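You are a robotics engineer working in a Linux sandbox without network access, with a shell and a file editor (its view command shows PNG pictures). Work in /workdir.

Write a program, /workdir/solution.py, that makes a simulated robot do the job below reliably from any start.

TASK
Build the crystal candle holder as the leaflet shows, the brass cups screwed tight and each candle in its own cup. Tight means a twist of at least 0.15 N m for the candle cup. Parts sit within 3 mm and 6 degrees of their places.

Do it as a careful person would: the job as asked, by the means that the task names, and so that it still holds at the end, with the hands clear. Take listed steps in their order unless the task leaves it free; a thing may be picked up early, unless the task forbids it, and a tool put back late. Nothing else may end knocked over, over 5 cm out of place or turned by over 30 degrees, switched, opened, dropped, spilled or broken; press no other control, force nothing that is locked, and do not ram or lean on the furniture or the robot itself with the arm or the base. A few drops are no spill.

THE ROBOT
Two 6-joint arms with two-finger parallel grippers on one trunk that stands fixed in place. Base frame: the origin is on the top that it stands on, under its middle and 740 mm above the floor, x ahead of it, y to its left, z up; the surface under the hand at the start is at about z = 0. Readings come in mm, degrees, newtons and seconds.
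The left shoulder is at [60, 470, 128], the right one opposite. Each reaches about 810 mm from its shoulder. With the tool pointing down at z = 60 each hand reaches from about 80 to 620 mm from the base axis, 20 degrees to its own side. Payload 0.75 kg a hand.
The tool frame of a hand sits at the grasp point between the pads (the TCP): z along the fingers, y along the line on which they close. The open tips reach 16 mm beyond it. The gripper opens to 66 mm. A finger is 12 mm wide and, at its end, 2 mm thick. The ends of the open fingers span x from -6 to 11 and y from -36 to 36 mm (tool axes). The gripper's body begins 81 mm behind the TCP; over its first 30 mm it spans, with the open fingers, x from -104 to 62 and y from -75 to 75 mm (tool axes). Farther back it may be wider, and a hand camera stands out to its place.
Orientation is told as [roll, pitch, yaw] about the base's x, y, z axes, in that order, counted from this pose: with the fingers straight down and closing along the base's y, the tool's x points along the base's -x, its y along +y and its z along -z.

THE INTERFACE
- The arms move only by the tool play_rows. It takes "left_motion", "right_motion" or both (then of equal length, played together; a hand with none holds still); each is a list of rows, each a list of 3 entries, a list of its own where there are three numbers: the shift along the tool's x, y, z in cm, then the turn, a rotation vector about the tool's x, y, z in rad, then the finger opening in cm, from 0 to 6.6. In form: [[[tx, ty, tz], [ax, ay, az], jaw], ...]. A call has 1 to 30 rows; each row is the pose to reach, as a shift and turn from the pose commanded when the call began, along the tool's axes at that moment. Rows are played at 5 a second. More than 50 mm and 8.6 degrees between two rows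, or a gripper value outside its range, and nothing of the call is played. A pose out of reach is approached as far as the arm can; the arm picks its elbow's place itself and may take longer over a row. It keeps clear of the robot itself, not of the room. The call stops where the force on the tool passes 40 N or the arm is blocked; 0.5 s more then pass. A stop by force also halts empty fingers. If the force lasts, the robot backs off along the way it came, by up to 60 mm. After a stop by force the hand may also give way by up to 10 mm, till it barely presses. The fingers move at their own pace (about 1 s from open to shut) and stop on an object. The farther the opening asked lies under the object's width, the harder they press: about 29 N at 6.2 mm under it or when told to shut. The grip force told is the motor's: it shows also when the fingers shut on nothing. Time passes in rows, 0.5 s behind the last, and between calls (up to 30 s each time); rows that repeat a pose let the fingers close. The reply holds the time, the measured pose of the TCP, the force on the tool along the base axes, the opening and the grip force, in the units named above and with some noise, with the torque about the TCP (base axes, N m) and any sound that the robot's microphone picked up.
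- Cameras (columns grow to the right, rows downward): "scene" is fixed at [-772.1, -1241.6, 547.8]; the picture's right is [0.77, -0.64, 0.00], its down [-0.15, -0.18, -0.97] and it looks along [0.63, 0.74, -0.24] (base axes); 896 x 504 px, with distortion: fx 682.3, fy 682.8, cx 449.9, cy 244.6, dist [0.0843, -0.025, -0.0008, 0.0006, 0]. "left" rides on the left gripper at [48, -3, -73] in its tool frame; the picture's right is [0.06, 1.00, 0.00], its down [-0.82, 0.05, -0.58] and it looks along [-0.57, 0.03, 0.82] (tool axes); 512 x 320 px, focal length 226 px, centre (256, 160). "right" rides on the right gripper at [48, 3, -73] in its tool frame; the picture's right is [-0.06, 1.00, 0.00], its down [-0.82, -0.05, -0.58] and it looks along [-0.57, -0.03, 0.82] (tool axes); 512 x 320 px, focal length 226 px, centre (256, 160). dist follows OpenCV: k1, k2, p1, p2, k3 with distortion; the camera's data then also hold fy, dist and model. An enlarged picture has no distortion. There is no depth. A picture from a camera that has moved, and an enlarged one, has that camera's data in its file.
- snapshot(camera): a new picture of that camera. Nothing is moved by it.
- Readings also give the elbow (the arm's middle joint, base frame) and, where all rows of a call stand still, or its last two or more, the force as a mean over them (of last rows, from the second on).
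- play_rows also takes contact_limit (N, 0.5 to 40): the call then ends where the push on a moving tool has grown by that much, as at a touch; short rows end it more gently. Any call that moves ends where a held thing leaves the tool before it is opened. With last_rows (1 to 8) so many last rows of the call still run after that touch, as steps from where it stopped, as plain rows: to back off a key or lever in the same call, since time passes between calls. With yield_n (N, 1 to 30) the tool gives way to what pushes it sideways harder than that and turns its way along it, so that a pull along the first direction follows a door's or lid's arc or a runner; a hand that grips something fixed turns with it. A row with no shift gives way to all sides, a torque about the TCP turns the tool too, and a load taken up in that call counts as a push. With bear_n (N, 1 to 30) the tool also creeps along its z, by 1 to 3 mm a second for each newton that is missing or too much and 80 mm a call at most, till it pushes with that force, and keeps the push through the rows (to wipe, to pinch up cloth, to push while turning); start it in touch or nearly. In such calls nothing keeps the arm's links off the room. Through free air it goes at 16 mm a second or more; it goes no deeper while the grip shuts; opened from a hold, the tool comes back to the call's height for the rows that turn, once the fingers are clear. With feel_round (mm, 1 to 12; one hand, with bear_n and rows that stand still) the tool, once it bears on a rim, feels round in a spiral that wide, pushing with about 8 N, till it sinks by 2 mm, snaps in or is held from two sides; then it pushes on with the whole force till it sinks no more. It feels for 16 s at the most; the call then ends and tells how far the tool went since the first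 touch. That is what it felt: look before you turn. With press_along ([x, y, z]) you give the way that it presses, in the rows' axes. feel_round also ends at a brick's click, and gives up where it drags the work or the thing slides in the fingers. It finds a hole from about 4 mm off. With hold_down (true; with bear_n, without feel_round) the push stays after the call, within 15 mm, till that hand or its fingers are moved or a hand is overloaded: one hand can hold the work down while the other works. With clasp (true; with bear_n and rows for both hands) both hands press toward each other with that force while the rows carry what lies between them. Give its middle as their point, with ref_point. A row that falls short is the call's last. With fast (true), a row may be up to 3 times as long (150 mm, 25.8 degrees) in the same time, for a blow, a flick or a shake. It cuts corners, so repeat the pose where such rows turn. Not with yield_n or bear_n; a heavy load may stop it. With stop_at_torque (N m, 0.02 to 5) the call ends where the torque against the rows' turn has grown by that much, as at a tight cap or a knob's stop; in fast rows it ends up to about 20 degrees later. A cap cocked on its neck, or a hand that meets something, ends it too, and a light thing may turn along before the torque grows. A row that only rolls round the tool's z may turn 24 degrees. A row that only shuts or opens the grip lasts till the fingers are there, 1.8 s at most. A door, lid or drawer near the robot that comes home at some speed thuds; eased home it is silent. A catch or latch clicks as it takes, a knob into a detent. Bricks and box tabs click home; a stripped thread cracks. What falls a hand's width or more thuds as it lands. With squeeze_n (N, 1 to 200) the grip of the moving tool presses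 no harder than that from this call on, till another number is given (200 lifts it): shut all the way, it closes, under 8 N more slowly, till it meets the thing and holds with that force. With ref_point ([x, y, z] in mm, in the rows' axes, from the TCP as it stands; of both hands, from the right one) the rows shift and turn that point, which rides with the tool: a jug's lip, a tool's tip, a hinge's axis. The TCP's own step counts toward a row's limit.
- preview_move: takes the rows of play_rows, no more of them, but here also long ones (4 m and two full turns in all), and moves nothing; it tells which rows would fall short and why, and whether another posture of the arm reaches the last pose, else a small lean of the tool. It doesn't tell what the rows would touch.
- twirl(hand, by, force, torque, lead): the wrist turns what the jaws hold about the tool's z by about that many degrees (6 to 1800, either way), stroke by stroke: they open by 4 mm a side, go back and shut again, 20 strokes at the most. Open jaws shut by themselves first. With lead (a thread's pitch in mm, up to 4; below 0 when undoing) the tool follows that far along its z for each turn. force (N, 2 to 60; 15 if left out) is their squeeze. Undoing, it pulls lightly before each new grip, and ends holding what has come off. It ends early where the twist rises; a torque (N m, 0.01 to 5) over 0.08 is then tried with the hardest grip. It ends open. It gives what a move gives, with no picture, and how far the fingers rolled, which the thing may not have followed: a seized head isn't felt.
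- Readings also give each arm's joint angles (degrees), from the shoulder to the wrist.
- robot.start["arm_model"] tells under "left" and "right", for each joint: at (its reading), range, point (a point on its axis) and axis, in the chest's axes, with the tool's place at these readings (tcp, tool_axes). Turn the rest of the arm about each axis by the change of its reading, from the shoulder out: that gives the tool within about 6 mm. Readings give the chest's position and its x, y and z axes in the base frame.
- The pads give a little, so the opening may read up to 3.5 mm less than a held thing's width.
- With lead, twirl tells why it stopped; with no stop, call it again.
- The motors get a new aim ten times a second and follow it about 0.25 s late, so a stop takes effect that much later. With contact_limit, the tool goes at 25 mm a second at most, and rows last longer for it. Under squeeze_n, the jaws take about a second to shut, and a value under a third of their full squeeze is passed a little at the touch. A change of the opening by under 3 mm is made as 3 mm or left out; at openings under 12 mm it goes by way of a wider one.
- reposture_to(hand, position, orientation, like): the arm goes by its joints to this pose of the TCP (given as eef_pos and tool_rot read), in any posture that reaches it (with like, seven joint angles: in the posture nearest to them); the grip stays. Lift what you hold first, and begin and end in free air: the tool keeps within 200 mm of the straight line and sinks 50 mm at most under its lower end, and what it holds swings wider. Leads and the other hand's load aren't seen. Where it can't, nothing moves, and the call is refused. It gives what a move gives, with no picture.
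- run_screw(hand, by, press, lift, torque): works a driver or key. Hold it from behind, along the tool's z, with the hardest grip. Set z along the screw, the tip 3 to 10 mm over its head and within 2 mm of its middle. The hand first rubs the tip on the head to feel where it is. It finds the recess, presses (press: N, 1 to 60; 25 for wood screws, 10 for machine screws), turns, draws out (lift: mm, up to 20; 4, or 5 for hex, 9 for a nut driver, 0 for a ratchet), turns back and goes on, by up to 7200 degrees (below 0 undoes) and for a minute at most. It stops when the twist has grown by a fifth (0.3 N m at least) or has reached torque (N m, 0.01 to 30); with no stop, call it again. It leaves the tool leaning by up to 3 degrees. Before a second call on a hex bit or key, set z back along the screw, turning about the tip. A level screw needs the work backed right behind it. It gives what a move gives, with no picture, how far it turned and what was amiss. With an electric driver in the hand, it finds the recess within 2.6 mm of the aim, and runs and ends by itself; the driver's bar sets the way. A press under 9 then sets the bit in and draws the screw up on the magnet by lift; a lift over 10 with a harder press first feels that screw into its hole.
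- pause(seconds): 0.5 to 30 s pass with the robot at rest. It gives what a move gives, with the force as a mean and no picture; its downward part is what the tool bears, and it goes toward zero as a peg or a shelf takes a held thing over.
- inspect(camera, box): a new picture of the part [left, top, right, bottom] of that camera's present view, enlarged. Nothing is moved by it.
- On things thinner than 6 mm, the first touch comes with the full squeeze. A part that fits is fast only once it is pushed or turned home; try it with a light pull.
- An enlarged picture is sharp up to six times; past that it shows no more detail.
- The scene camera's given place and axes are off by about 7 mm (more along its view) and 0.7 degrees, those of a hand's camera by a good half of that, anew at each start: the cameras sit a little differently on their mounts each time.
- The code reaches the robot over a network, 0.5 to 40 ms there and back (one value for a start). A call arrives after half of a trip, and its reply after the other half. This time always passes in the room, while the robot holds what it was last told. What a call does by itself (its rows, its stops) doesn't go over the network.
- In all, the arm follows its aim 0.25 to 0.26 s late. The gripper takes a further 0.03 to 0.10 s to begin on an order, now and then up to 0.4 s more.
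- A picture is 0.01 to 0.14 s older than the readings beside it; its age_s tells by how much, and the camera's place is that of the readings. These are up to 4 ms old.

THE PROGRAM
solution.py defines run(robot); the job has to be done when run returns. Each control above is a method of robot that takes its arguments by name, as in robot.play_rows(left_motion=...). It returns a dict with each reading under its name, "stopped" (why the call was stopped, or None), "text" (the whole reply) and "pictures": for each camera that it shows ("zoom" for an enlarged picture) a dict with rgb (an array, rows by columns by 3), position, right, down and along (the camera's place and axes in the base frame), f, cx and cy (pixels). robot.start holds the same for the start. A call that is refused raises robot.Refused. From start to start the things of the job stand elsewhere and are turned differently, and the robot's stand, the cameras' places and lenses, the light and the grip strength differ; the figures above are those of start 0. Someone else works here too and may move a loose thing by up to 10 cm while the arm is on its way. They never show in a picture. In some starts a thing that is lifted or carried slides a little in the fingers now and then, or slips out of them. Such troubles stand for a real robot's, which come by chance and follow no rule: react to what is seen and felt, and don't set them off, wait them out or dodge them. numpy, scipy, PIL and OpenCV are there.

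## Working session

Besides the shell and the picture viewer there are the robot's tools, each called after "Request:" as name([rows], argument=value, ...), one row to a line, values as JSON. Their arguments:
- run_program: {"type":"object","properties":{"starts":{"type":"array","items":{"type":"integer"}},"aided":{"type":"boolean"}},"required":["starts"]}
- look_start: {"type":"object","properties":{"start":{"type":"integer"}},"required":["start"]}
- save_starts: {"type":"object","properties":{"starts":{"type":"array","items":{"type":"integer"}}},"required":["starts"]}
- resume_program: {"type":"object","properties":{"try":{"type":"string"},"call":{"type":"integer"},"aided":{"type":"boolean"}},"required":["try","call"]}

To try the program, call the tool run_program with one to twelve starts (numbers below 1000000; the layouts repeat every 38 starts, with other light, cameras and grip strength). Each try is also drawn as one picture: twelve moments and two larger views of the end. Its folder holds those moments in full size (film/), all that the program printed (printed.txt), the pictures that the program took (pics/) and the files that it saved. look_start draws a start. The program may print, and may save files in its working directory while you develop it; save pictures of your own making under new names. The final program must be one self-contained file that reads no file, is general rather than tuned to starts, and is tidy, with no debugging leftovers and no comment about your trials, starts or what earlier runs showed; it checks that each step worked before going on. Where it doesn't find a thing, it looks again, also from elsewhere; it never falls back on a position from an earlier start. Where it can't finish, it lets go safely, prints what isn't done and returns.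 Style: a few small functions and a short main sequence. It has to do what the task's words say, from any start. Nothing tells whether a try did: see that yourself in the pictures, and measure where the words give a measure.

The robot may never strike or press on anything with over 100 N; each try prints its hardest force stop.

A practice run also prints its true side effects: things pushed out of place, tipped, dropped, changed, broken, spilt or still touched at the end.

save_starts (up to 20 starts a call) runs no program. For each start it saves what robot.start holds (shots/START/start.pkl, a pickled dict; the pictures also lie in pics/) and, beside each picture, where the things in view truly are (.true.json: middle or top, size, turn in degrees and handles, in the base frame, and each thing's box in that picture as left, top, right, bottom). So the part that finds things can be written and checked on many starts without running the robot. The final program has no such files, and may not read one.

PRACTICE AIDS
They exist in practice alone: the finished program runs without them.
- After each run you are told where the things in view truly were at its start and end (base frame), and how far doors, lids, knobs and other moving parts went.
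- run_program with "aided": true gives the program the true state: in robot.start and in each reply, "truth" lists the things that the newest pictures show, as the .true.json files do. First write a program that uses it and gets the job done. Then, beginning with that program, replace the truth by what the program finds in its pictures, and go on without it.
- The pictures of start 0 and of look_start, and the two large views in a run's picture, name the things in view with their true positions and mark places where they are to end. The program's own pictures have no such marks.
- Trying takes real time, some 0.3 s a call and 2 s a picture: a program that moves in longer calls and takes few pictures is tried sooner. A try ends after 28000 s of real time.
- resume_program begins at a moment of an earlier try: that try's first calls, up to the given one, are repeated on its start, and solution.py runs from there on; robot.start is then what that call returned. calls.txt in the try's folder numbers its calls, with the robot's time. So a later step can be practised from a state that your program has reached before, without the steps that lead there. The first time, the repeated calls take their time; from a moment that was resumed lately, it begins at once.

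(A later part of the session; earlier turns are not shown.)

View /workdir/v/m.png

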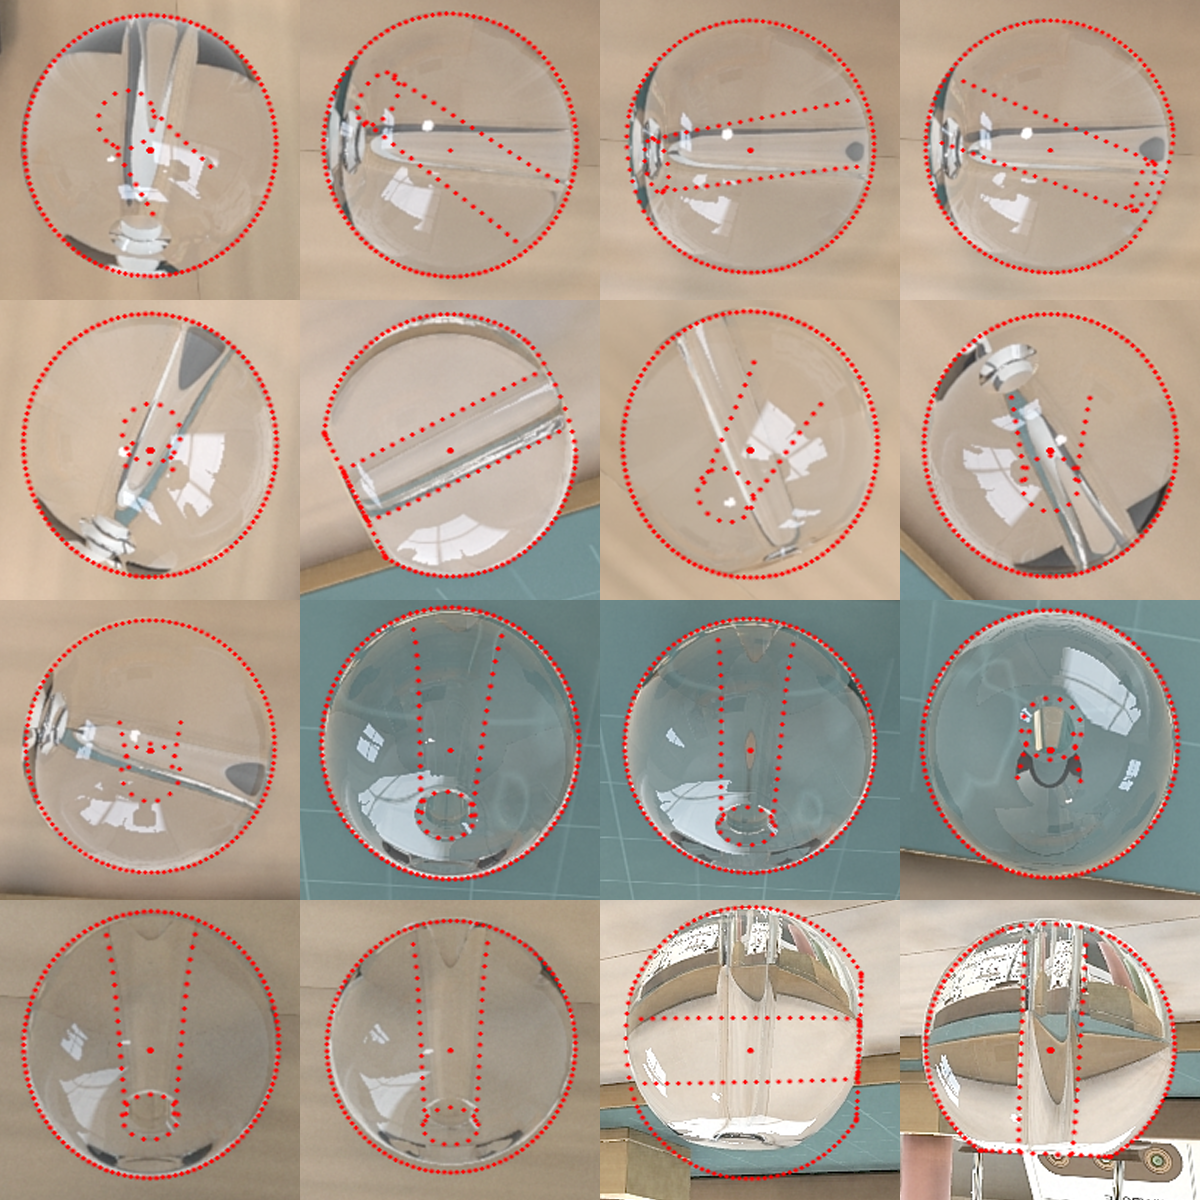

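```bash
cd /workdir && wc -l src/*.py lab.py && diff /tmp/d_old.py src/d_shape.py; cat mk.py
```

```text
  125 src/a_kin.py
  261 src/b_arm.py
  114 src/c_calib.py
  196 src/d_shape.py
   92 src/e_room.py
  230 src/f_find.py
  124 src/g_bench.py
  136 src/h_plan.py
  406 src/i_work.py
  109 lab.py
 1793 total
43c43
<     """A glass ball with two flats and a bore: its silhouette and the bore are what shows."""
---
>     """A glass ball with two flats: its silhouette, the near mouth of its bore and the bore's refracted sides show."""
51,52c51,54
<         return np.r_[circle[np.abs(circle[:, 2]) < self.top], flats[rims], flanks((3.6, 18), (3.6, -18), eye),
<                      ring(4.6, self.top), ring(4.6, self.bottom)]
---
>         mouths = np.r_[ring(4.6, self.top), ring(4.6, self.bottom)]
>         edges = np.r_[circle[np.abs(circle[:, 2]) < self.top], flats[rims], self.bore(eye),
>                       mouths[np.sign(mouths[:, 2]) * eye[2] > self.top]]
>         return np.r_[edges, np.zeros((max(0, PAD - len(edges)), 6))]  # blanks, so that every view scores alike
53a56,62
>     def bore(self, eye, radius=3.6, index=1.5):
>         """Where the sides of the bore seem to be."""
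>         along, slope = np.linspace(-19, 19, NB), angle(eye, UP)
>         slopes = slope - np.arcsin(along / self.radius) + np.arcsin(along / self.radius / index) + along / norm(eye)
>         side = np.outer(along, np.cross(unit(eye), Y)) + np.outer(index * radius * np.sin(slopes) / max(np.sin(slope), 0.2), Y)
>         side = np.c_[side, unit(np.gradient(side, axis=0))][np.abs(along) < 17 * index * np.sin(slopes)]
>         return np.r_[side, side * [1, -1, 1, 1, -1, 1]]
54a64,65
> 
> PAD,NB=170,20
"""mk.py [try call [extra.py]]: builds solution.py; with a try and call, one that resumes there"""
import sys,glob,pickle
s=''.join(open(f).read() for f in sorted(glob.glob('/workdir/src/*.py')))+open('/workdir/lab.py').read()
if len(sys.argv)>2:
    D=pickle.load(open(f'/workdir/runs/{sys.argv[1]}/states/{sys.argv[2]}.pkl','rb')); D['call']=int(sys.argv[2])
    s+=f'\nSTATE={pickle.dumps(D)!r}\n'
    s+=open(sys.argv[3]).read() if len(sys.argv)>3 else open('/workdir/resume.py').read()
open('/workdir/solution.py','w').write(s)
```

```bash
cd /workdir && cat src/a_kin.py src/b_arm.py
```

```text
import collections
import contextlib
import functools
import itertools

import cv2
import numpy as np
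from scipy import ndimage, optimize
from scipy.spatial.transform import Rotation

# ---------------------------------------------------------------- geometry (mm, radians)

X, Y, UP = np.eye(3)
DOWN = np.diag([-1.0, 1.0, -1.0])
rad = np.radians
norm = np.linalg.norm


def unit(v):
    return v / np.maximum(norm(v, axis=-1, keepdims=True), 1e-9)


def turn(rotvec):
    return cv2.Rodrigues(np.asarray(rotvec, float))[0]


def rotvec(R):
    return Rotation.from_matrix(R).as_rotvec()


def angle(a, b):
    return np.arccos(np.clip(unit(a) @ unit(b), -1, 1))


def swing(a, b):
    """The shortest rotation that takes direction a to direction b."""
    axis = np.cross(a, b)
    return turn(unit(axis if norm(axis) > 1e-6 else across(a)[0]) * angle(a, b))


def across(axis):
    """Two unit vectors square to the axis and to each other."""
    u = unit(np.cross(axis, X if abs(axis[0]) < 0.8 else Y))
    return u, np.cross(axis, u)


def frame(position, R=np.eye(3)):
    T = np.eye(4)
    T[:3, :3], T[:3, 3] = R, position
    return T


def apply(T, points):
    return np.asarray(points) @ T[:3, :3].T + T[:3, 3]


def inverse(T):
    return frame(-T[:3, 3] @ T[:3, :3], T[:3, :3].T)


def shifted(T, by):
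    return frame(T[:3, 3] + by, T[:3, :3])


def between(A, B, share):
    R = A[:3, :3] @ turn(share * rotvec(A[:3, :3].T @ B[:3, :3]))
    return frame(A[:3, 3] + share * (B[:3, 3] - A[:3, 3]), R)


def gap(A, B):
    """Distance and angle between two poses."""
    cosine = (np.trace(A[:3, :3].T @ B[:3, :3]) - 1) / 2
    return norm(A[:3, 3] - B[:3, 3]), np.arccos(np.clip(cosine, -1, 1))


# ---------------------------------------------------------------- the arms' kinematics

UPPER, FORE, HAND, BEND = 305.85, 300.0, 199.85, rad(11.227)
SHOULDER = {"left": np.array([60.0, 470, 128]), "right": np.array([60.0, -470, 128])}
SENSE = {"left": np.array([-1, 1, 1, -1, 1, -1]), "right": np.ones(6)}
LOWEST, HIGHEST = rad([-170, -100, 19, -170, 8, -172]), rad([170, 68, 175, 170, 125, 172])


def chain(side, q):
    """Tool pose, and a point on and the direction of each joint's axis."""
    waist = turn(q[0] * UP)
    shoulder = SHOULDER[side]
    elbow = shoulder + UPPER * (waist @ turn((q[1] + BEND) * Y))[:, 2]
    fore = waist @ turn((q[1] + q[2]) * Y)
    wrist = elbow + FORE * fore[:, 2]
    pitch = fore @ turn(q[3] * UP) @ turn(q[4] * Y)
    R = pitch @ turn(q[5] * UP)
    points = np.array([shoulder, shoulder, elbow, wrist, wrist, wrist])
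    axes = np.array([UP, waist[:, 1], waist[:, 1], fore[:, 2], pitch[:, 1], R[:, 2]])
    return frame(wrist + HAND * R[:, 2], R), points, axes


def forward(side, q):
    return chain(side, q)[0]


def solve(side, T):
    """Joint angles for a tool pose; beyond reach, those of the stretched arm."""
    w = T[:3, 3] - HAND * T[:3, 2] - SHOULDER[side]
    d = np.clip(norm(w), 20, UPPER + FORE - 1e-6)
    waist, lean = np.arctan2(w[1], w[0]), np.arctan2(norm(w[:2]), w[2])
    upper = lean - np.arccos((UPPER ** 2 + d * d - FORE ** 2) / (2 * UPPER * d))
    fore = lean + np.arccos((FORE ** 2 + d * d - UPPER ** 2) / (2 * FORE * d))
    M = (turn(waist * UP) @ turn(fore * Y)).T @ T[:3, :3]
    return np.array([waist, upper - BEND, fore - upper + BEND, np.arctan2(M[1, 2], M[0, 2]),
                     np.arccos(np.clip(M[2, 2], -1, 1)), np.arctan2(M[2, 1], -M[2, 0])])


def sag(side, q):
    """How far the soft joints hang below their command."""
    T, points, axes = chain(side, q)
    loads = [(0.8, points[1:3].mean(0), 2), (0.7, points[2:4].mean(0), 3),
             (0.8, points[3] + 80 * T[:3, 2], 6)]
    torque = np.zeros(6)
    for mass, centre, joints in loads:
        levers = np.cross(centre - points[:joints], -9.81e-3 * mass * UP)
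        torque[:joints] += (levers * axes[:joints]).sum(1)
    return torque * rad([0, 0.19, 0.19, 1.0, 1.0, 0])


# ---------------------------------------------------------------- moving and looking

OPEN = 66.0
FRICTION, MOST_TRIM = rad([0.2, 0.5, 0.22, 0.08, 0.1, 0.15]), rad([0.6, 1.5, 1.5, 0.6, 0.8, 0.6])


class Trouble(Exception):
    """A step did not work out."""


def camera_mount(side):
    s = 1 if side == "left" else -1
    axes = np.array([[0.0605 * s, 0.9982, 0], [-0.8165, 0.0495 * s, -0.5753], [-0.5743, 0.0348 * s, 0.8179]])
    return frame([47.7, -2.8 * s, -72.6], Rotation.from_matrix(axes.T).as_matrix())


def fingers(jaw):
    """The corners of cross sections of the two fingers, from the tip back, in the tool's axes."""
    sections = [(16, -5.5, 6, 0, 2), (-5, -12.5, 13, 2, 13), (-25, -20, 21, 4.5, 22), (-35, -24, 29, 6, 26),
                (-46, -25, 29, 7, 28), (-62, -21, 24, 7, 28)]
    corners = [[(x, jaw / 2 + y, z) for x in xs for y in (inner, outer)] for z, *xs, inner, outer in sections]
    return np.array([corners, np.multiply(corners, [1, -1, 1])])


class Picture:
    """A hand camera's picture, put together from one or more tiles, with the camera's calibrated pose."""

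    def __init__(self, arm, tiles):
        first = tiles[0]
        self.side, self.q, self.jaw = arm.side, arm.read_joints(), arm.width()
        self.f, self.centre = first["f"], np.array([first["cx"], first["cy"]]) - 0.5
        corners = np.round([(first["cy"] - tile["cy"], first["cx"] - tile["cx"]) for tile in tiles]).astype(int)
        rows, columns = first["rgb"].shape[:2]
        self.rgb = np.zeros((*corners.max(0) + (rows, columns), 3), np.uint8)
        self.seamless = np.zeros(self.rgb.shape[:2], np.uint8)
        for (v, u), tile in zip(corners, tiles):
            self.rgb[v:v + rows, u:u + columns] = tile["rgb"]
            self.seamless[v + 2:v + rows - 2, u + 2:u + columns - 2] = 1
        axes = Rotation.from_matrix(np.c_[first["right"], first["down"], first["along"]]).as_matrix()
        self.read = frame(first["position"], axes) @ inverse(camera_mount(arm.side))
        self.place(arm)

    def place(self, arm):
        self.tool = arm.corrected(self.read, self.q)
        self.pose = self.tool @ arm.mount()
        self.eye = self.pose[:3, 3]

    def project(self, points):
        c = (points - self.eye) @ self.pose[:3, :3]
        return c[..., :2] / np.maximum(c[..., 2:], 1e-3) * self.f + self.centre

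    def rays(self, pixels):
        c = (np.asarray(pixels, float) - self.centre) / self.f
        return c @ self.pose[:3, :2].T + self.pose[:3, 2]

    def on_level(self, pixels, z):
        rays = self.rays(pixels)
        return self.eye + rays * (z - self.eye[2]) / rays[..., 2:]

    def clear(self):
        """Where the fingers do not block the view."""
        clear = self.seamless.copy()
        for finger in self.project(apply(self.tool, fingers(self.jaw))).astype(np.int32):
            for piece in zip(finger, finger[1:]):
                cv2.fillConvexPoly(clear, cv2.convexHull(np.concatenate(piece)), 0)
        return cv2.erode(clear, np.ones((5, 5)), borderValue=0) > 0

    def shows(self, points):
        u, v = np.clip(self.project(points), 0, np.array(self.clear.shape[::-1]) - 1).astype(int).T
        return self.clear[v, u].T

    def edges(self):
        """Edges as pairs of bytes (angle: twice the gradient's, size: up to 1), at ever coarser scales."""
        colour = cv2.GaussianBlur(np.log(self.rgb.astype(np.float32) + 12), (0, 0), 1.0)
        gx, gy = (cv2.Sobel(colour, cv2.CV_32F, *order, scale=1 / 8) for order in ((1, 0), (0, 1)))
        field = np.dstack([(gx * gx - gy * gy).sum(2), (2 * gx * gy).sum(2)])
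        size = norm(field, axis=-1)
        floor = 6 * np.median(size[self.clear]) + 1e-4
        levels = [field * (self.clear / (cv2.dilate(size, np.ones((5, 5))) + floor))[..., None]]
        for gain in (1.5, 1.7, 1.8, 1.8, 1.8):
            levels.append(gain * cv2.pyrDown(levels[-1]))
        return [np.clip(100 * level + 128.5, 0, 255).astype(np.uint8) for level in levels]

    def edges_at(self, pixels, blur):
        level = int(np.clip(np.round(np.log2(blur)), 0, len(self.edges) - 1))
        places = (pixels / 2 ** level).astype(np.float32)
        values = cv2.remap(self.edges[level], places, None, cv2.INTER_LINEAR, borderValue=(128, 128))
        return ((values.astype(np.float32) - 128) / 100).view(np.complex64)[..., 0]


class Arm:
    """One arm. Poses are true ones: the calibration in `error` turns readings into them."""

    reading = None  # the robot's last reply, which tells of both arms

    def __init__(self, robot, side):
        self.robot, self.side, Arm.reading = robot, side, robot.start
        self.error = np.zeros(17)  # joint zeros, base shift, camera shift, camera turn, base tilt
        self.jaw, self.aim, self.held = OPEN, None, None
        self.heading, self.trim = np.zeros((2, 6))  # each joint's last direction, and what its command lacked

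    def get(self, name):
        return np.array(self.reading[f"{self.side}_{name}"], float)

    def width(self):
        return float(self.get("grip_width"))

    def read_joints(self):
        return rad(np.delete(self.get("joint angles"), 2)) * SENSE[self.side]

    def read_pose(self):
        R = Rotation.from_euler("xyz", self.get("tool_rot"), degrees=True).as_matrix()
        return frame(self.get("eef_pos"), R @ DOWN)

    def corrected(self, read, q):
        return self.pose_at(q) @ inverse(forward(self.side, q)) @ read

    def base(self):
        tilt, foot = turn(np.r_[self.error[15:], 0]), SHOULDER[self.side] * [1, 1, 0]
        return frame(foot - tilt @ foot + self.error[6:9], tilt)

    def mount(self):
        nominal = camera_mount(self.side)
        return frame(nominal[:3, 3] + self.error[9:12], turn(self.error[12:15]) @ nominal[:3, :3])

    def pose(self):
        return self.corrected(self.read_pose(), self.read_joints())

    def joints(self, T=None):
        """The joint readings at which the tool truly stands at T (default: where it is)."""
        T = self.pose() if T is None else T
        return solve(self.side, inverse(self.base()) @ T) - self.error[:6]

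    def pose_at(self, q):
        return self.base() @ forward(self.side, q + self.error[:6])

    def ask(self, name, **arguments):
        try:
            return getattr(self.robot, name)(**arguments)
        except self.robot.Refused as refusal:
            raise Trouble(f"{name} was refused: {refusal}") from None

    def call(self, name, **arguments):
        Arm.reading = self.ask(name, **arguments)
        return self.reading["stopped"]

    def anchor(self):
        """In free air: command the pose that holds the arm where it is, so that the command is known."""
        self.call("pause", seconds=0.5)
        q = self.read_joints()
        q = np.clip(q - sag(self.side, q), LOWEST - rad([4, 3, 2, 4, 4, 2]), HIGHEST + rad([4, 1, 2, 4, 0.5, 2]))
        self.aim, (self.heading, self.trim) = forward(self.side, q), np.zeros((2, 6))
        angles = Rotation.from_matrix(self.aim[:3, :3] @ DOWN).as_euler("xyz", degrees=True)
        with contextlib.suppress(Trouble):
            self.call("reposture_to", hand=self.side, position=self.aim[:3, 3].tolist(), orientation=angles.tolist(),
                      like=np.insert(np.degrees(q * SENSE[self.side]), 2, 0).tolist())

    def rows(self, aims):
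        rows, last = [], np.zeros(3)
        for T in inverse(self.aim) @ aims:
            short = rotvec(T[:3, :3])
            last = min(short, short - 2 * np.pi * unit(short), key=lambda way: norm(way - last))
            rows.append([(T[:3, 3] / 10).tolist(), last.tolist(), self.jaw / 10])
        return {f"{self.side}_motion": rows}

    def play(self, aims, **options):
        """Command these poses, one a row. Tells whether the torque that was asked for has ended the move."""
        for first in range(0, len(aims), 30):
            stopped = self.call("play_rows", **self.rows(aims[first:first + 30]), **options)
            self.aim = aims[first:first + 30][-1]
            if stopped or "out of reach" in self.reading["text"]:
                self.anchor()
                if "torque grew" in str(stopped):
                    return True
                raise Trouble(f"the {self.side} arm was stopped: {stopped or 'out of reach'}")
        return False

    def may_go(self, *legs):
        """Whether the robot, which keeps clear of its own body, would go through these joint readings."""
        way = [leg[i] for leg in legs for i in np.unique(np.linspace(0, len(leg) - 1, 30 // len(legs)).astype(int))]
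        aims = [forward(self.side, q - sag(self.side, q)) for q in way]
        return "every row is in reach" in self.ask("preview_move", **self.rows(aims))["text"]

    def follow(self, way, step=35.0, **options):
        """Go through these joint readings, making up for sag, friction and the last errors."""
        here, command, aims = self.joints(), solve(self.side, self.aim), []
        for q in way:
            need = np.tanh((q - here) / rad(0.1))
            self.heading += np.abs(need) * (np.sign(need) - self.heading)
            self.trim *= np.exp(-np.abs(q - here).max() / rad(40))
            goal = q - sag(self.side, q) + FRICTION * self.heading + self.trim
            goal[2] = max(goal[2], BEND + rad(4))
            aims += rows_between(self.side, command, goal, step)
            here, command = q, goal
        self.play(aims, **options)
        self.trim = np.clip(self.trim + 0.6 * (here - self.joints()), -MOST_TRIM, MOST_TRIM)

    def straight(self, T, step=35.0, **options):
        """Move the tool to T in a straight line."""
        self.follow(self.line(self.pose(), T, min(step, 15)), step, **options)

    def line(self, A, B, step=15.0):
        distance, turned = gap(A, B)
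        count = int(max(distance / step, turned / 0.1)) + 1
        return [self.joints(between(A, B, (i + 1) / count)) for i in range(count)]

    def settle(self, T, within, step=8.0):
        """Move the tool to T and nudge it until it stands there or bears on something; sideways errors count most."""
        for _ in range(10):
            if norm((self.pose() - T)[:3, 3] * [1, 1, 0.5]) < within and gap(self.pose(), T)[1] < rad(2):
                return
            self.straight(T, step)
            if self.get("contact_force")[2] > 14:
                return

    def roll(self, by, sink=0.0, **options):
        """Turn the tool about its own axis, with its command sunk along it so that it bears down."""
        steps = np.linspace(0, by, int(by / rad(8)) + 2)[1:]
        return self.play([self.aim @ frame(sink * UP, turn(step * UP)) for step in steps], **options)

    def eased(self, T, bend=28):
        """T, leaned outward as far as it takes for the elbow to stay bent by so many degrees."""
        hinge = unit(np.cross(T[:3, 3] - SHOULDER[self.side], UP))
        for lean in rad(np.arange(16)):
            leaned = frame(T[:3, 3], turn(lean * hinge) @ T[:3, :3])
            if self.joints(leaned)[2] > rad(bend):
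                break
        return leaned

    def set_jaw(self, opening, **options):
        self.jaw = float(opening)
        self.play([self.aim], **options)

    def look(self, *boxes):
        replies = [self.ask("inspect", camera=self.side, box=[int(v) for v in box]) for box in boxes]
        return Picture(self, [reply["pictures"]["zoom"] for reply in replies])

    def look_around(self):
        """The upper two thirds of the camera's view, enlarged three times."""
        self.call("pause", seconds=0.5)
        return self.look(*[(x, y, x + 171, y + 107) for x in (0, 170, 341) for y in (0, 106)])

    def look_at(self, point, radius):
        """An enlarged picture of what lies within radius of the point."""
        c = apply(inverse(self.pose() @ self.mount()), point)
        half = np.clip(225.7 * radius * norm(c) / max(c[2], 1) ** 2, 27, 160) * np.array([1.6, 1])
        middle = np.clip(225.7 * c[:2] / max(c[2], 1) + [256, 160], half, [512, 320] - half)
        return self.look(np.r_[middle - half, middle + half].round())


def rows_between(side, q0, q1, step):
    """Poses from q0 to q1 by the joints, near enough to each other to be rows."""
    for count in itertools.count(1):
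        poses = [forward(side, q0 + (q1 - q0) * i / count) for i in range(count + 1)]
        gaps = np.array([gap(a, b) for a, b in zip(poses, poses[1:])])
        if gaps[:, 0].max() < max(step, 10) * 1.3 and gaps[:, 1].max() < 0.14:
            return poses[1:]
```

```bash
cd /workdir && cat src/c_calib.py /tmp/d_old.py src/e_room.py
```

```text
# ---------------------------------------------------------------- calibration on the mat's grid

MAT_TOP, GRID = 9.0, 20.0
SURVEY = {
    "left": [[-3, -13, 86, -25, 89, -155], [-52, -15, 101, -22, 70, -128], [-12, -12, 80, -3, 110, 13],
             [-36, -9, 85, 33, 102, 58], [-28, 9, 57, -15, 106, 95], [-61, -14, 87, -16, 106, 70],
             [-62, -13, 81, 2, 111, 127], [-67, -14, 93, 27, 78, 136], [-2, -29, 103, -11, 109, 80]],
    "right": [[27, -33, 100, 0, 108, -71], [84, -20, 97, -31, 84, -111], [51, 8, 57, 4, 111, -70],
              [29, 11, 57, 11, 109, -3], [62, -28, 98, 19, 111, 24], [48, -27, 106, 32, 84, 85],
              [42, 16, 54, 31, 105, 141], [43, 7, 64, -7, 81, 139], [5, -23, 103, 29, 77, 126]]}
HOLDER_VIEW = {"left": [-58, -22, 95, 0, 62, 0], "right": [63, -35, 105, 0, 60, 0]}
PARKED = rad([0, -15, 90, 0, 100, 0])
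ERROR_SPREAD = np.r_[rad([3, 0.7, 0.7, 5, 4, 3]), 15, 15, 1, 4, 4, 4, rad([0.4, 0.4, 0.3, 0.5, 0.5])]


def mat_colour(rgb):
    r, g, b = cv2.split(cv2.GaussianBlur(rgb.astype(np.float32), (0, 0), 2))
    total = r + g + b + 1
    return ((g - r) / total > 0.06) & ((g - b) / total > -0.05) & (total > 90)


def grid_marks(picture):
    """Pieces of the mat's thin light lines: both ends of each, as rays in the camera's axes."""
    grey = cv2.GaussianBlur(np.log(picture.rgb.sum(2, dtype=np.float32) + 20), (0, 0), 1.5)
    gx, gy, xx, xy, yy = (cv2.Sobel(grey, cv2.CV_32F, a, b) / (8 if a + b == 1 else 4)
                          for a, b in ((1, 0), (0, 1), (2, 0), (1, 1), (0, 2)))
    spread = np.hypot((xx - yy) / 2, xy)
    crest, flank = (xx + yy) / 2 - spread, (xx + yy) / 2 + spread
    normal = np.exp(0.5j * np.arctan2(-2 * xy, yy - xx))
    off = -(gx * normal.real + gy * normal.imag) / np.minimum(crest, -1e-6)
    on = cv2.erode(mat_colour(picture.rgb) * picture.seamless, np.ones((9, 9))) > 0
    on &= (crest < -0.004) & (np.abs(flank) < -0.3 * crest) & (np.abs(off) < 0.7)
    count, label = cv2.connectedComponents(on.astype(np.uint8))
    v, u = np.nonzero(on)
    point, label = u + 1j * v + (off * normal)[on], label[on]
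    size = np.bincount(label, minlength=count)

    def mean(values):
        return (np.bincount(label, values.real, count) + 1j * np.bincount(label, values.imag, count)) / np.maximum(size, 1)

    middle = mean(point)
    along, scatter = mean((point - middle[label]) ** 2), mean(np.abs(point - middle[label]) ** 2).real
    good = (np.abs(along) > 16) & (scatter - np.abs(along) < 0.5)
    ends = (middle + np.sqrt(3 * along) * [[-1], [1]] - complex(*picture.centre))[:, good].T / picture.f
    return np.stack([ends.real, ends.imag, np.ones(ends.shape)], axis=-1)


def calibrate(arm, pictures):
    """Fit the arm's errors so that the grid is square and regular in all views."""
    marks = [(picture, grid_marks(picture)) for picture in pictures]
    if sum(len(rays) for _, rays in marks) < 200:
        raise Trouble(f"the {arm.side} camera does not show the mat's grid")

    def on_mat(error):
        arm.error = error
        ends = []
        for picture, rays in marks:
            picture.place(arm)
            rays = rays @ picture.pose[:3, :3].T
            ends.append(picture.eye[:2] + rays[..., :2] * (MAT_TOP - picture.eye[2]) / np.minimum(rays[..., 2:], -0.05))
        return np.concatenate(ends)

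    def bearings(error):
        return np.angle(np.diff(on_mat(error), axis=1)[:, 0] @ [1, 1j])

    def places(error):
        return on_mat(error)[square, :, family[square]]

    def misfit(ends):
        return np.r_[(ends.mean(1) + GRID / 2) % GRID - GRID / 2, ends[:, 0] - ends[:, 1]]

    def fit(residual, error, scales):
        for scale in scales:
            error = gauss_newton(residual, error, ERROR_SPREAD, scale, weight=0.5)
        return error

    def scales(widths):
        return [np.repeat([width, 0.3], square.sum()) for width in widths]

    level = fit(lambda error: np.sin(4 * bearings(error)) / 4, np.zeros(17), [0.3, 0.1, 0.04, 0.02])
    square = np.abs(np.sin(2 * bearings(level))) < 0.15
    family = (np.abs(np.cos(bearings(level))) > 0.7).astype(int)
    at_level, slopes = places(level), jacobian(places, level, ERROR_SPREAD)

    def roughly(error):
        return misfit(at_level + slopes @ ((error - level) / ERROR_SPREAD))

    doubt = ERROR_SPREAD * np.r_[0.2, 0.5, 0.5, 0.02, 0.05, 0.2, 0.5, 0.5, np.ones(4), np.zeros(5)]
    guesses = level + np.random.default_rng(0).normal(size=(40, 17)) * doubt
    best = min((fit(roughly, guess, scales([5, 2])) for guess in guesses),
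               key=lambda error: np.minimum(np.abs(roughly(error)), 2).sum())
    error = fit(lambda error: misfit(places(error)), best, scales([2, 1, 0.5]))
    error[6:8] = (error[6:8] + GRID / 2) % GRID - GRID / 2
    share = np.mean(np.abs(misfit(places(error))[:square.sum()]) < 1)
    if share < 0.85:
        arm.error = np.zeros(17)
        raise Trouble(f"the {arm.side} arm's views of the grid do not agree")
    for picture in pictures:
        picture.place(arm)
    return share


def jacobian(function, x, steps):
    y = function(x)
    return np.stack([function(x + 1e-4 * step) - y for step in np.diag(steps)], axis=-1) / 1e-4


def gauss_newton(residual, x, spread, scale, weight=1.0, rounds=3):
    """Robust least squares; x is expected within `spread` of zero, residuals within `scale`."""
    for _ in range(rounds):
        r, J = residual(x) / scale, jacobian(lambda x: residual(x) / scale, x, spread)
        w = weight / (1 + r * r) ** 1.5
        x = x - spread * np.linalg.solve(J.T @ (J * w[:, None]) + np.eye(len(x)), J.T @ (w * r) + x / spread)
    return x
# ---------------------------------------------------------------- the parts, and fitting them to pictures

class Shape:
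    """A solid of revolution. Its outline (radius, height) runs from the top's inside round to the bottom's."""

    def __init__(self, name, outline, smooth=False):
        self.name, self.outline, self.smooth = name, np.array(outline, float), smooth
        self.radius, self.top = self.outline.max(0)
        self.bottom = self.outline[:, 1].min()
        self.solid = np.zeros((int((self.top - self.bottom) * 4) + 4, int(self.radius * 4) + 3), np.uint8)
        cv2.fillPoly(self.solid, [np.round(self.cell(*self.outline.T)).astype(np.int32)], 1)
        self.solid = cv2.erode(self.solid, np.ones((3, 3)))

    def cell(self, r, z):
        return np.stack([r, z - self.bottom + 0.25], axis=-1) * 4

    def hides(self, points, eye):
        """Which of these points the solid hides from the eye (all in its own axes)."""
        way = points[:, None] + unit(eye - points)[:, None] * np.linspace(0.8, 7.5, 28)[:, None] ** 2
        cells = np.round(self.cell(norm(way[..., :2], axis=-1), way[..., 2])).astype(int)
        cells = np.clip(cells, 0, np.array(self.solid.shape[::-1]) - 1)
        return self.solid[cells[..., 1], cells[..., 0]].any(1)

    @functools.cache
    def contour(self, distance, elevation):
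        """Points on the edges seen from an eye in the x-z plane, each with the edge's direction (n by 6)."""
        return self.edges(distance * np.array([np.cos(elevation), 0, np.sin(elevation)]))

    def edges(self, eye):
        pieces = [flanks(a, b, eye) for a, b in itertools.pairwise(self.outline) if b[1] < a[1]]
        for i in np.nonzero(self.outline[:, 0])[0]:
            circle = ring(*self.outline[i])
            if self.smooth:
                circle = circle[faces(circle, *self.outline[i - 1:i + 1], eye) != faces(circle, *self.outline[i:i + 2], eye)]
            pieces.append(circle)
        edges = np.concatenate(pieces)
        edges = edges[~self.hides(edges[:, :3], eye)]
        sights = unit(edges[:, :3] - eye) * norm(eye)
        return edges[~np.tril(norm(sights[:, None] - sights, axis=-1) < 0.9, -1).any(1)]  # coinciding edges count once


class Ball(Shape):
    """A glass ball with two flats and a bore: its silhouette and the bore are what shows."""

    def edges(self, eye):
        near, a = self.radius / norm(eye), np.linspace(0, 2 * np.pi, 120, endpoint=False)[:, None]
        outward = np.cos(a) * Y + np.sin(a) * np.cross(unit(eye), Y)
        circle = np.c_[self.radius * (near * unit(eye) + np.sqrt(1 - near ** 2) * outward), np.cross(unit(eye), outward)]
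        flats = np.r_[ring(*self.outline[0]), ring(*self.outline[-1])]
        rims = (np.sign(flats[:, 2]) * eye[2] > self.top) != (flats[:, :3] @ eye > self.radius ** 2)
        return np.r_[circle[np.abs(circle[:, 2]) < self.top], flats[rims], flanks((3.6, 18), (3.6, -18), eye),
                     ring(4.6, self.top), ring(4.6, self.bottom)]


class Planted(Shape):
    """A candle whose foot is hidden in the rack or in a cup."""

    def edges(self, eye):
        edges = np.r_[super().edges(eye), ring(*self.outline[1])]
        return edges[edges[:, 2] > -20]


def ring(r, z):
    a = np.linspace(0, 2 * np.pi, int(np.clip(3 * r, 12, 60)), endpoint=False)
    return np.c_[r * np.cos(a), r * np.sin(a), z + 0 * a, -np.sin(a), np.cos(a), 0 * a]


def faces(circle, a, b, eye):
    """Where on this circle the cone from outline point a to b is turned toward the eye."""
    normals = (a[1] - b[1]) * unit(circle[:, :3] * [1, 1, 0]) + (b[0] - a[0]) * UP
    return (normals * (eye - circle[:, :3])).sum(1) > 0


def flanks(a, b, eye):
    """The two straight silhouette lines of the cone from outline point a to b."""
    cosine = (a[0] + (b[0] - a[0]) * (eye[2] - a[1]) / (b[1] - a[1])) / (eye[0] + 1e-9)
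    if abs(cosine) >= 1:
        return np.zeros((0, 6))
    start, end = (np.array([r * cosine, r * np.sqrt(1 - cosine ** 2), z]) for r, z in (a, b))
    count = int(norm(np.cross(end - start, unit(eye))) / 2 + 0.5)
    line = np.c_[np.linspace(start, end, 2 * count + 1)[1::2], np.tile(unit(end - start), (count, 1))]
    return np.r_[line, line * [1, -1, 1, 1, -1, 1]]


BALL = Ball("ball", [(12, 19), (22.5, 0), (12, -19)])
SPOOL = Shape("spool", [(3.6, 6), (4.6, 7), (12, 7), (13, 4), (10.2, 2.4), (10.2, -2.4), (13, -4), (12, -7),
                        (4.6, -7), (3.6, -6)])
DISH = Shape("dish", [(3.6, 0), (4.6, 1), (21, 1), (25.5, 7), (27, 7), (27, 1.5), (13, -5), (12, -7),
                      (4.6, -7), (3.6, -6)])
CUP = Shape("cup", [(0, -2), (11.2, -2), (11.2, 15.5), (12.4, 17), (14.9, 17), (14.9, -5), (10.6, -17),
                    (4.5, -17), (3.3, -15.8), (0, -9)])
CANDLE = Shape("candle", [(0, 45), (2.7, 45), (9.7, 37.3), (10.6, 4), (10.6, -43.5), (9.5, -45), (0, -45)], smooth=True)
SYMMETRIC = (BALL, SPOOL)  # the same either way up
PLANTED = Planted("candle", CANDLE.outline, smooth=True)
COLLAR = Shape("collar", [(3, 0), (14.5, 0), (14.5, -2), (12, -6), (19, -10.5), (19, -14), (0, -14)])
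RODS = {name: Shape("rod", [(0, 0), (2.2, 0), (3, -0.8), (3, -length), (0, -length)])
        for name, length in dict(medium=107, tall=159, short=55).items()}


class Part:
    """A shape at a place."""

    def __init__(self, shape, centre, axis=UP, score=0.0):
        self.shape, self.centre, self.axis, self.score = shape, np.array(centre, float), axis, score

    def moved(self, T):
        return Part(self.shape, apply(T, self.centre), T[:3, :3] @ self.axis, self.score)

    def nudged(self, step):
        """Shifted by the first three numbers and turned by the last three."""
        return Part(self.shape, self.centre + step[:3], turn(step[3:]) @ self.axis)

    def contour(self, eye):
        sight = eye - self.centre
        level = unit(sight - sight @ self.axis * self.axis + 1e-3 * across(self.axis)[0])
        axes = np.array([level, np.cross(self.axis, level), self.axis])
        elevation = np.round((np.pi / 2 - angle(sight, self.axis)) / 0.04) * 0.04
        edges = self.shape.contour(np.exp(np.round(np.log(norm(sight)) * 8) / 8), elevation)
        return self.centre + edges[:, :3] @ axes, edges[:, 3:] @ axes


def agreement(parts, pictures, steps, blur):
    """How well the pictures' edges follow the parts' (0 to 1) after each of these small common steps."""
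    total, count = np.zeros(len(steps)), 0
    middle = np.mean([part.centre for part in parts], axis=0)
    for picture in pictures:
        points, alongs = (np.concatenate(v) for v in zip(*(part.contour(picture.eye) for part in parts)))
        shown = picture.shows(points)
        if shown.sum() < 8:
            continue
        points, alongs = points[shown], alongs[shown]
        pixels = picture.project(points)
        direction = unit(picture.project(points + 0.1 * alongs) - pixels) @ [1, 1j]
        motions = np.r_[np.repeat(np.eye(3)[:, None], len(points), 1), np.cross(np.eye(3)[:, None], points - middle)]
        slopes = (picture.project(points + 1e-3 * motions) - pixels) / 1e-3
        places = pixels + np.tensordot(steps, slopes, 1)
        edges = picture.edges_at(places, blur * np.median(norm(slopes[:3], axis=-1).max(0)))
        total -= (edges @ np.conj(direction) ** 2).real
        count += len(points)
    return total / max(count, 30)


def outermost(parts, pictures, steps, blur):
    """Agreement for glass close by, which shows rings inside its outline too, but none outside it."""
    nearer = np.r_[2.5 * unit(pictures[0].eye - parts[0].centre), 0, 0, 0]
    outside = np.maximum(0, agreement(parts, pictures, steps + nearer, blur)) if blur < 0.25 else 0
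    return agreement(parts, pictures, steps, blur) - outside


def fit(parts, pictures, spread, measure=agreement, rounds=12, finest=0.1):
    """Move the parts together, by about the spread (6 by n) at most, until they match the pictures."""
    random, spread = np.random.default_rng(0), np.atleast_2d(spread)
    reach = max(part.shape.radius for part in parts)
    done, width = np.zeros(len(spread)), np.eye(len(spread))
    for _ in range(rounds):
        tries = random.normal(size=(300, len(spread))) @ width
        steps = tries @ spread
        blur = max(finest, 0.3 * (steps * np.r_[1, 1, 1, np.full(3, reach)]).std(0).max())
        scores = measure(parts, pictures, steps, blur)
        scores -= 0.005 * scores.max() * norm(done + tries, axis=1) ** 2
        best = tries[np.argsort(-scores)[:20]]
        done += best.mean(0)
        width = np.linalg.cholesky(0.8 * np.atleast_2d(np.cov(best.T)) + 0.2 * width.T @ width).T
        step, middle = best.mean(0) @ spread, np.mean([part.centre for part in parts], axis=0)
        move = frame(middle + step[:3] - turn(step[3:]) @ middle, turn(step[3:]))
        parts = [part.moved(move) for part in parts]
    for part in parts:
        part.score = measure([part], pictures, np.zeros((1, 6)), finest)[0]
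    return parts


def fit_part(part, pictures, spread):
    """Fit a single part. Of a standing candle only the upper half counts."""
    shape = PLANTED if part.shape is CANDLE and part.axis[2] == 1 else part.shape
    seen = fit([Part(shape, part.centre, part.axis)], pictures, spread)[0]
    return Part(part.shape, seen.centre, seen.axis, seen.score)


def freedom(shift, tilt=0.0, axis=UP):
    """A spread for `fit`: shifts along x, y and z, and tilts of the axis."""
    rows = np.r_[np.c_[np.diag(np.broadcast_to(shift, 3)), np.zeros((3, 3))],
                 np.c_[np.zeros((2, 3)), tilt * np.array(across(axis))]]
    return rows[rows.any(1)]




# ---------------------------------------------------------------- keeping clear of things

def block(centre, half, radius=0.0, R=np.eye(3)):
    """A box, widened in its own plan by a radius: with no half sizes in x and y, a cylinder."""
    return np.r_[centre, half, radius, R.ravel()]


def box(low, high):
    return block(np.add(low, high) / 2, np.subtract(high, low) / 2)


def envelope(part):
    shape = part.shape
    middle = part.centre + part.axis * (shape.top + shape.bottom) / 2
    return block(middle, [0, 0, (shape.top - shape.bottom) / 2], shape.radius, swing(UP, part.axis))


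def distances(points, blocks):
    """How far each point lies outside the nearest block."""
    nearest = np.full(points.shape[:-1], np.inf)
    for b in blocks:
        x, y, z = np.moveaxis(np.abs((points - b[:3]) @ b[7:].reshape(3, 3)) - b[3:6], -1, 0)
        flat = np.hypot(np.maximum(x, 0), np.maximum(y, 0)) + np.minimum(np.maximum(x, y), 0) - b[6]
        outside = np.hypot(np.maximum(flat, 0), np.maximum(z, 0)) + np.minimum(np.maximum(flat, z), 0)
        nearest = np.minimum(nearest, outside)
    return nearest


def hand_spheres(jaw, held=None):
    """Spheres (x, y, z, radius in the tool's axes) that cover the hand and what it holds."""
    finger = [(-5, 10, 1.5, 15, 1.2), (-5, 8, 4, 6, 4), (-7.5, 8, 7.5, -5, 6), (-10, 11, 11, -16, 8),
              (-13, 15, 14, -28, 10), (-14, 18, 17, -42, 12), (-10, 12, 17, -58, 13), (-10, 12, 17, -74, 13)]
    spheres = [(x, side * (jaw / 2 + y), z, r) for *xs, y, z, r in finger for x in xs for side in (-1, 1)]
    spheres += [(x, y, -85, 13) for x in (-11, 11) for y in np.linspace(-63, 63, 9)]
    spheres += [(x, side * y, -101, 12) for x, y in ((30, 45), (50, 25)) for side in (-1, 1)]
    spheres += [(0, 0, z, 32) for z in (-115, -150, -190)] + [(52, 0, -84, 15), (32, 0, -87, 7)]
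    spheres += [(x, y, z, 18) for x, z in ((-100, -108), (-80, -120)) for y in (-10, 10)]
    spheres += [(-55, 0, -130, 18), (-30, 0, -95, 10)]
    if held:
        u, v = across(held.axis)
        ring = [0 * u] + [held.shape.radius * (np.cos(a) * u + np.sin(a) * v) for a in np.arange(8) * np.pi / 4]
        levels = np.linspace(held.shape.bottom, held.shape.top, 3)
        spheres += [(*(held.centre + z * held.axis + out), 0) for z in levels for out in ring]
    return np.array(spheres, float)


def clearances(arm, way, spheres, blocks):
    """For each of these joint readings, the room left round the fingertips and round the rest of the arm."""
    centres = []
    for q in way:
        tool, joints, _ = chain(arm.side, q + arm.error[:6])
        centres.append(np.r_[apply(tool, spheres[:, :3]), np.linspace(joints[2], joints[3], 8)])
    room = distances(apply(arm.base(), centres), blocks) - np.r_[spheres[:, 3], 50, np.full(7, 32)]
    return room[:, :8].min(1), room[:, 8:].min(1)


def joint_room(q):
    """How far, in degrees, the joints are from the ends of their ranges."""
    return np.degrees(np.minimum(q - LOWEST, HIGHEST - q).min(axis=-1))


def spaced(corners):
    """Joint readings close to each other along straight pieces."""
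    reach = np.array([550, 600, 450, 220, 220, 120])
    return np.concatenate([np.linspace(a, b, int(norm((b - a) * reach) / 15) + 2) for a, b in zip(corners, corners[1:])])


def routes(arm, goal, spheres, blocks, margin=22.0):
    """Clear ways to the goal (joint readings), each given by its corners: first the plain ones."""
    start, random = arm.joints(), np.random.default_rng(0)
    ends = np.minimum(*clearances(arm, [start, goal], spheres, blocks)) - 2
    if ends[1] < -3:
        return

    def raised(q, lift, scatter):
        T = shifted(arm.pose_at(q), lift * UP)
        wrist = apply(T, -HAND * UP) - SHOULDER[arm.side]
        T = shifted(T, -unit(wrist) * np.clip(norm(wrist) - 0.97 * (UPPER + FORE), 0, lift))
        return arm.joints(T) + random.normal(size=6) * scatter

    plain = sorted(itertools.product((0, 50, 110, 180, 260), repeat=2), key=sum)
    tries = [(*lifts, 0, widening) for widening in (0.15, 0.03) for lifts in plain]
    tries += [(*random.uniform(0, 260, 2), rad(scatter), 0.05) for scatter in np.linspace(3, 25, 300)]
    for first, last, scatter, widening in tries:
        corners = np.clip([raised(start, first, scatter), raised(goal, last, scatter)], LOWEST + 0.05, HIGHEST - 0.02)
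        way = spaced([start, *corners, goal])
        gone = np.r_[0, np.cumsum(norm(np.diff([forward(arm.side, q)[:3, 3] for q in way], axis=0), axis=1))]
        needed = np.minimum(margin, np.minimum(ends[0] + widening * gone, ends[1] + widening * (gone[-1] - gone)))
        if np.all(np.minimum(*clearances(arm, way, spheres, blocks)) > needed):
            yield [start, *corners, goal]
```

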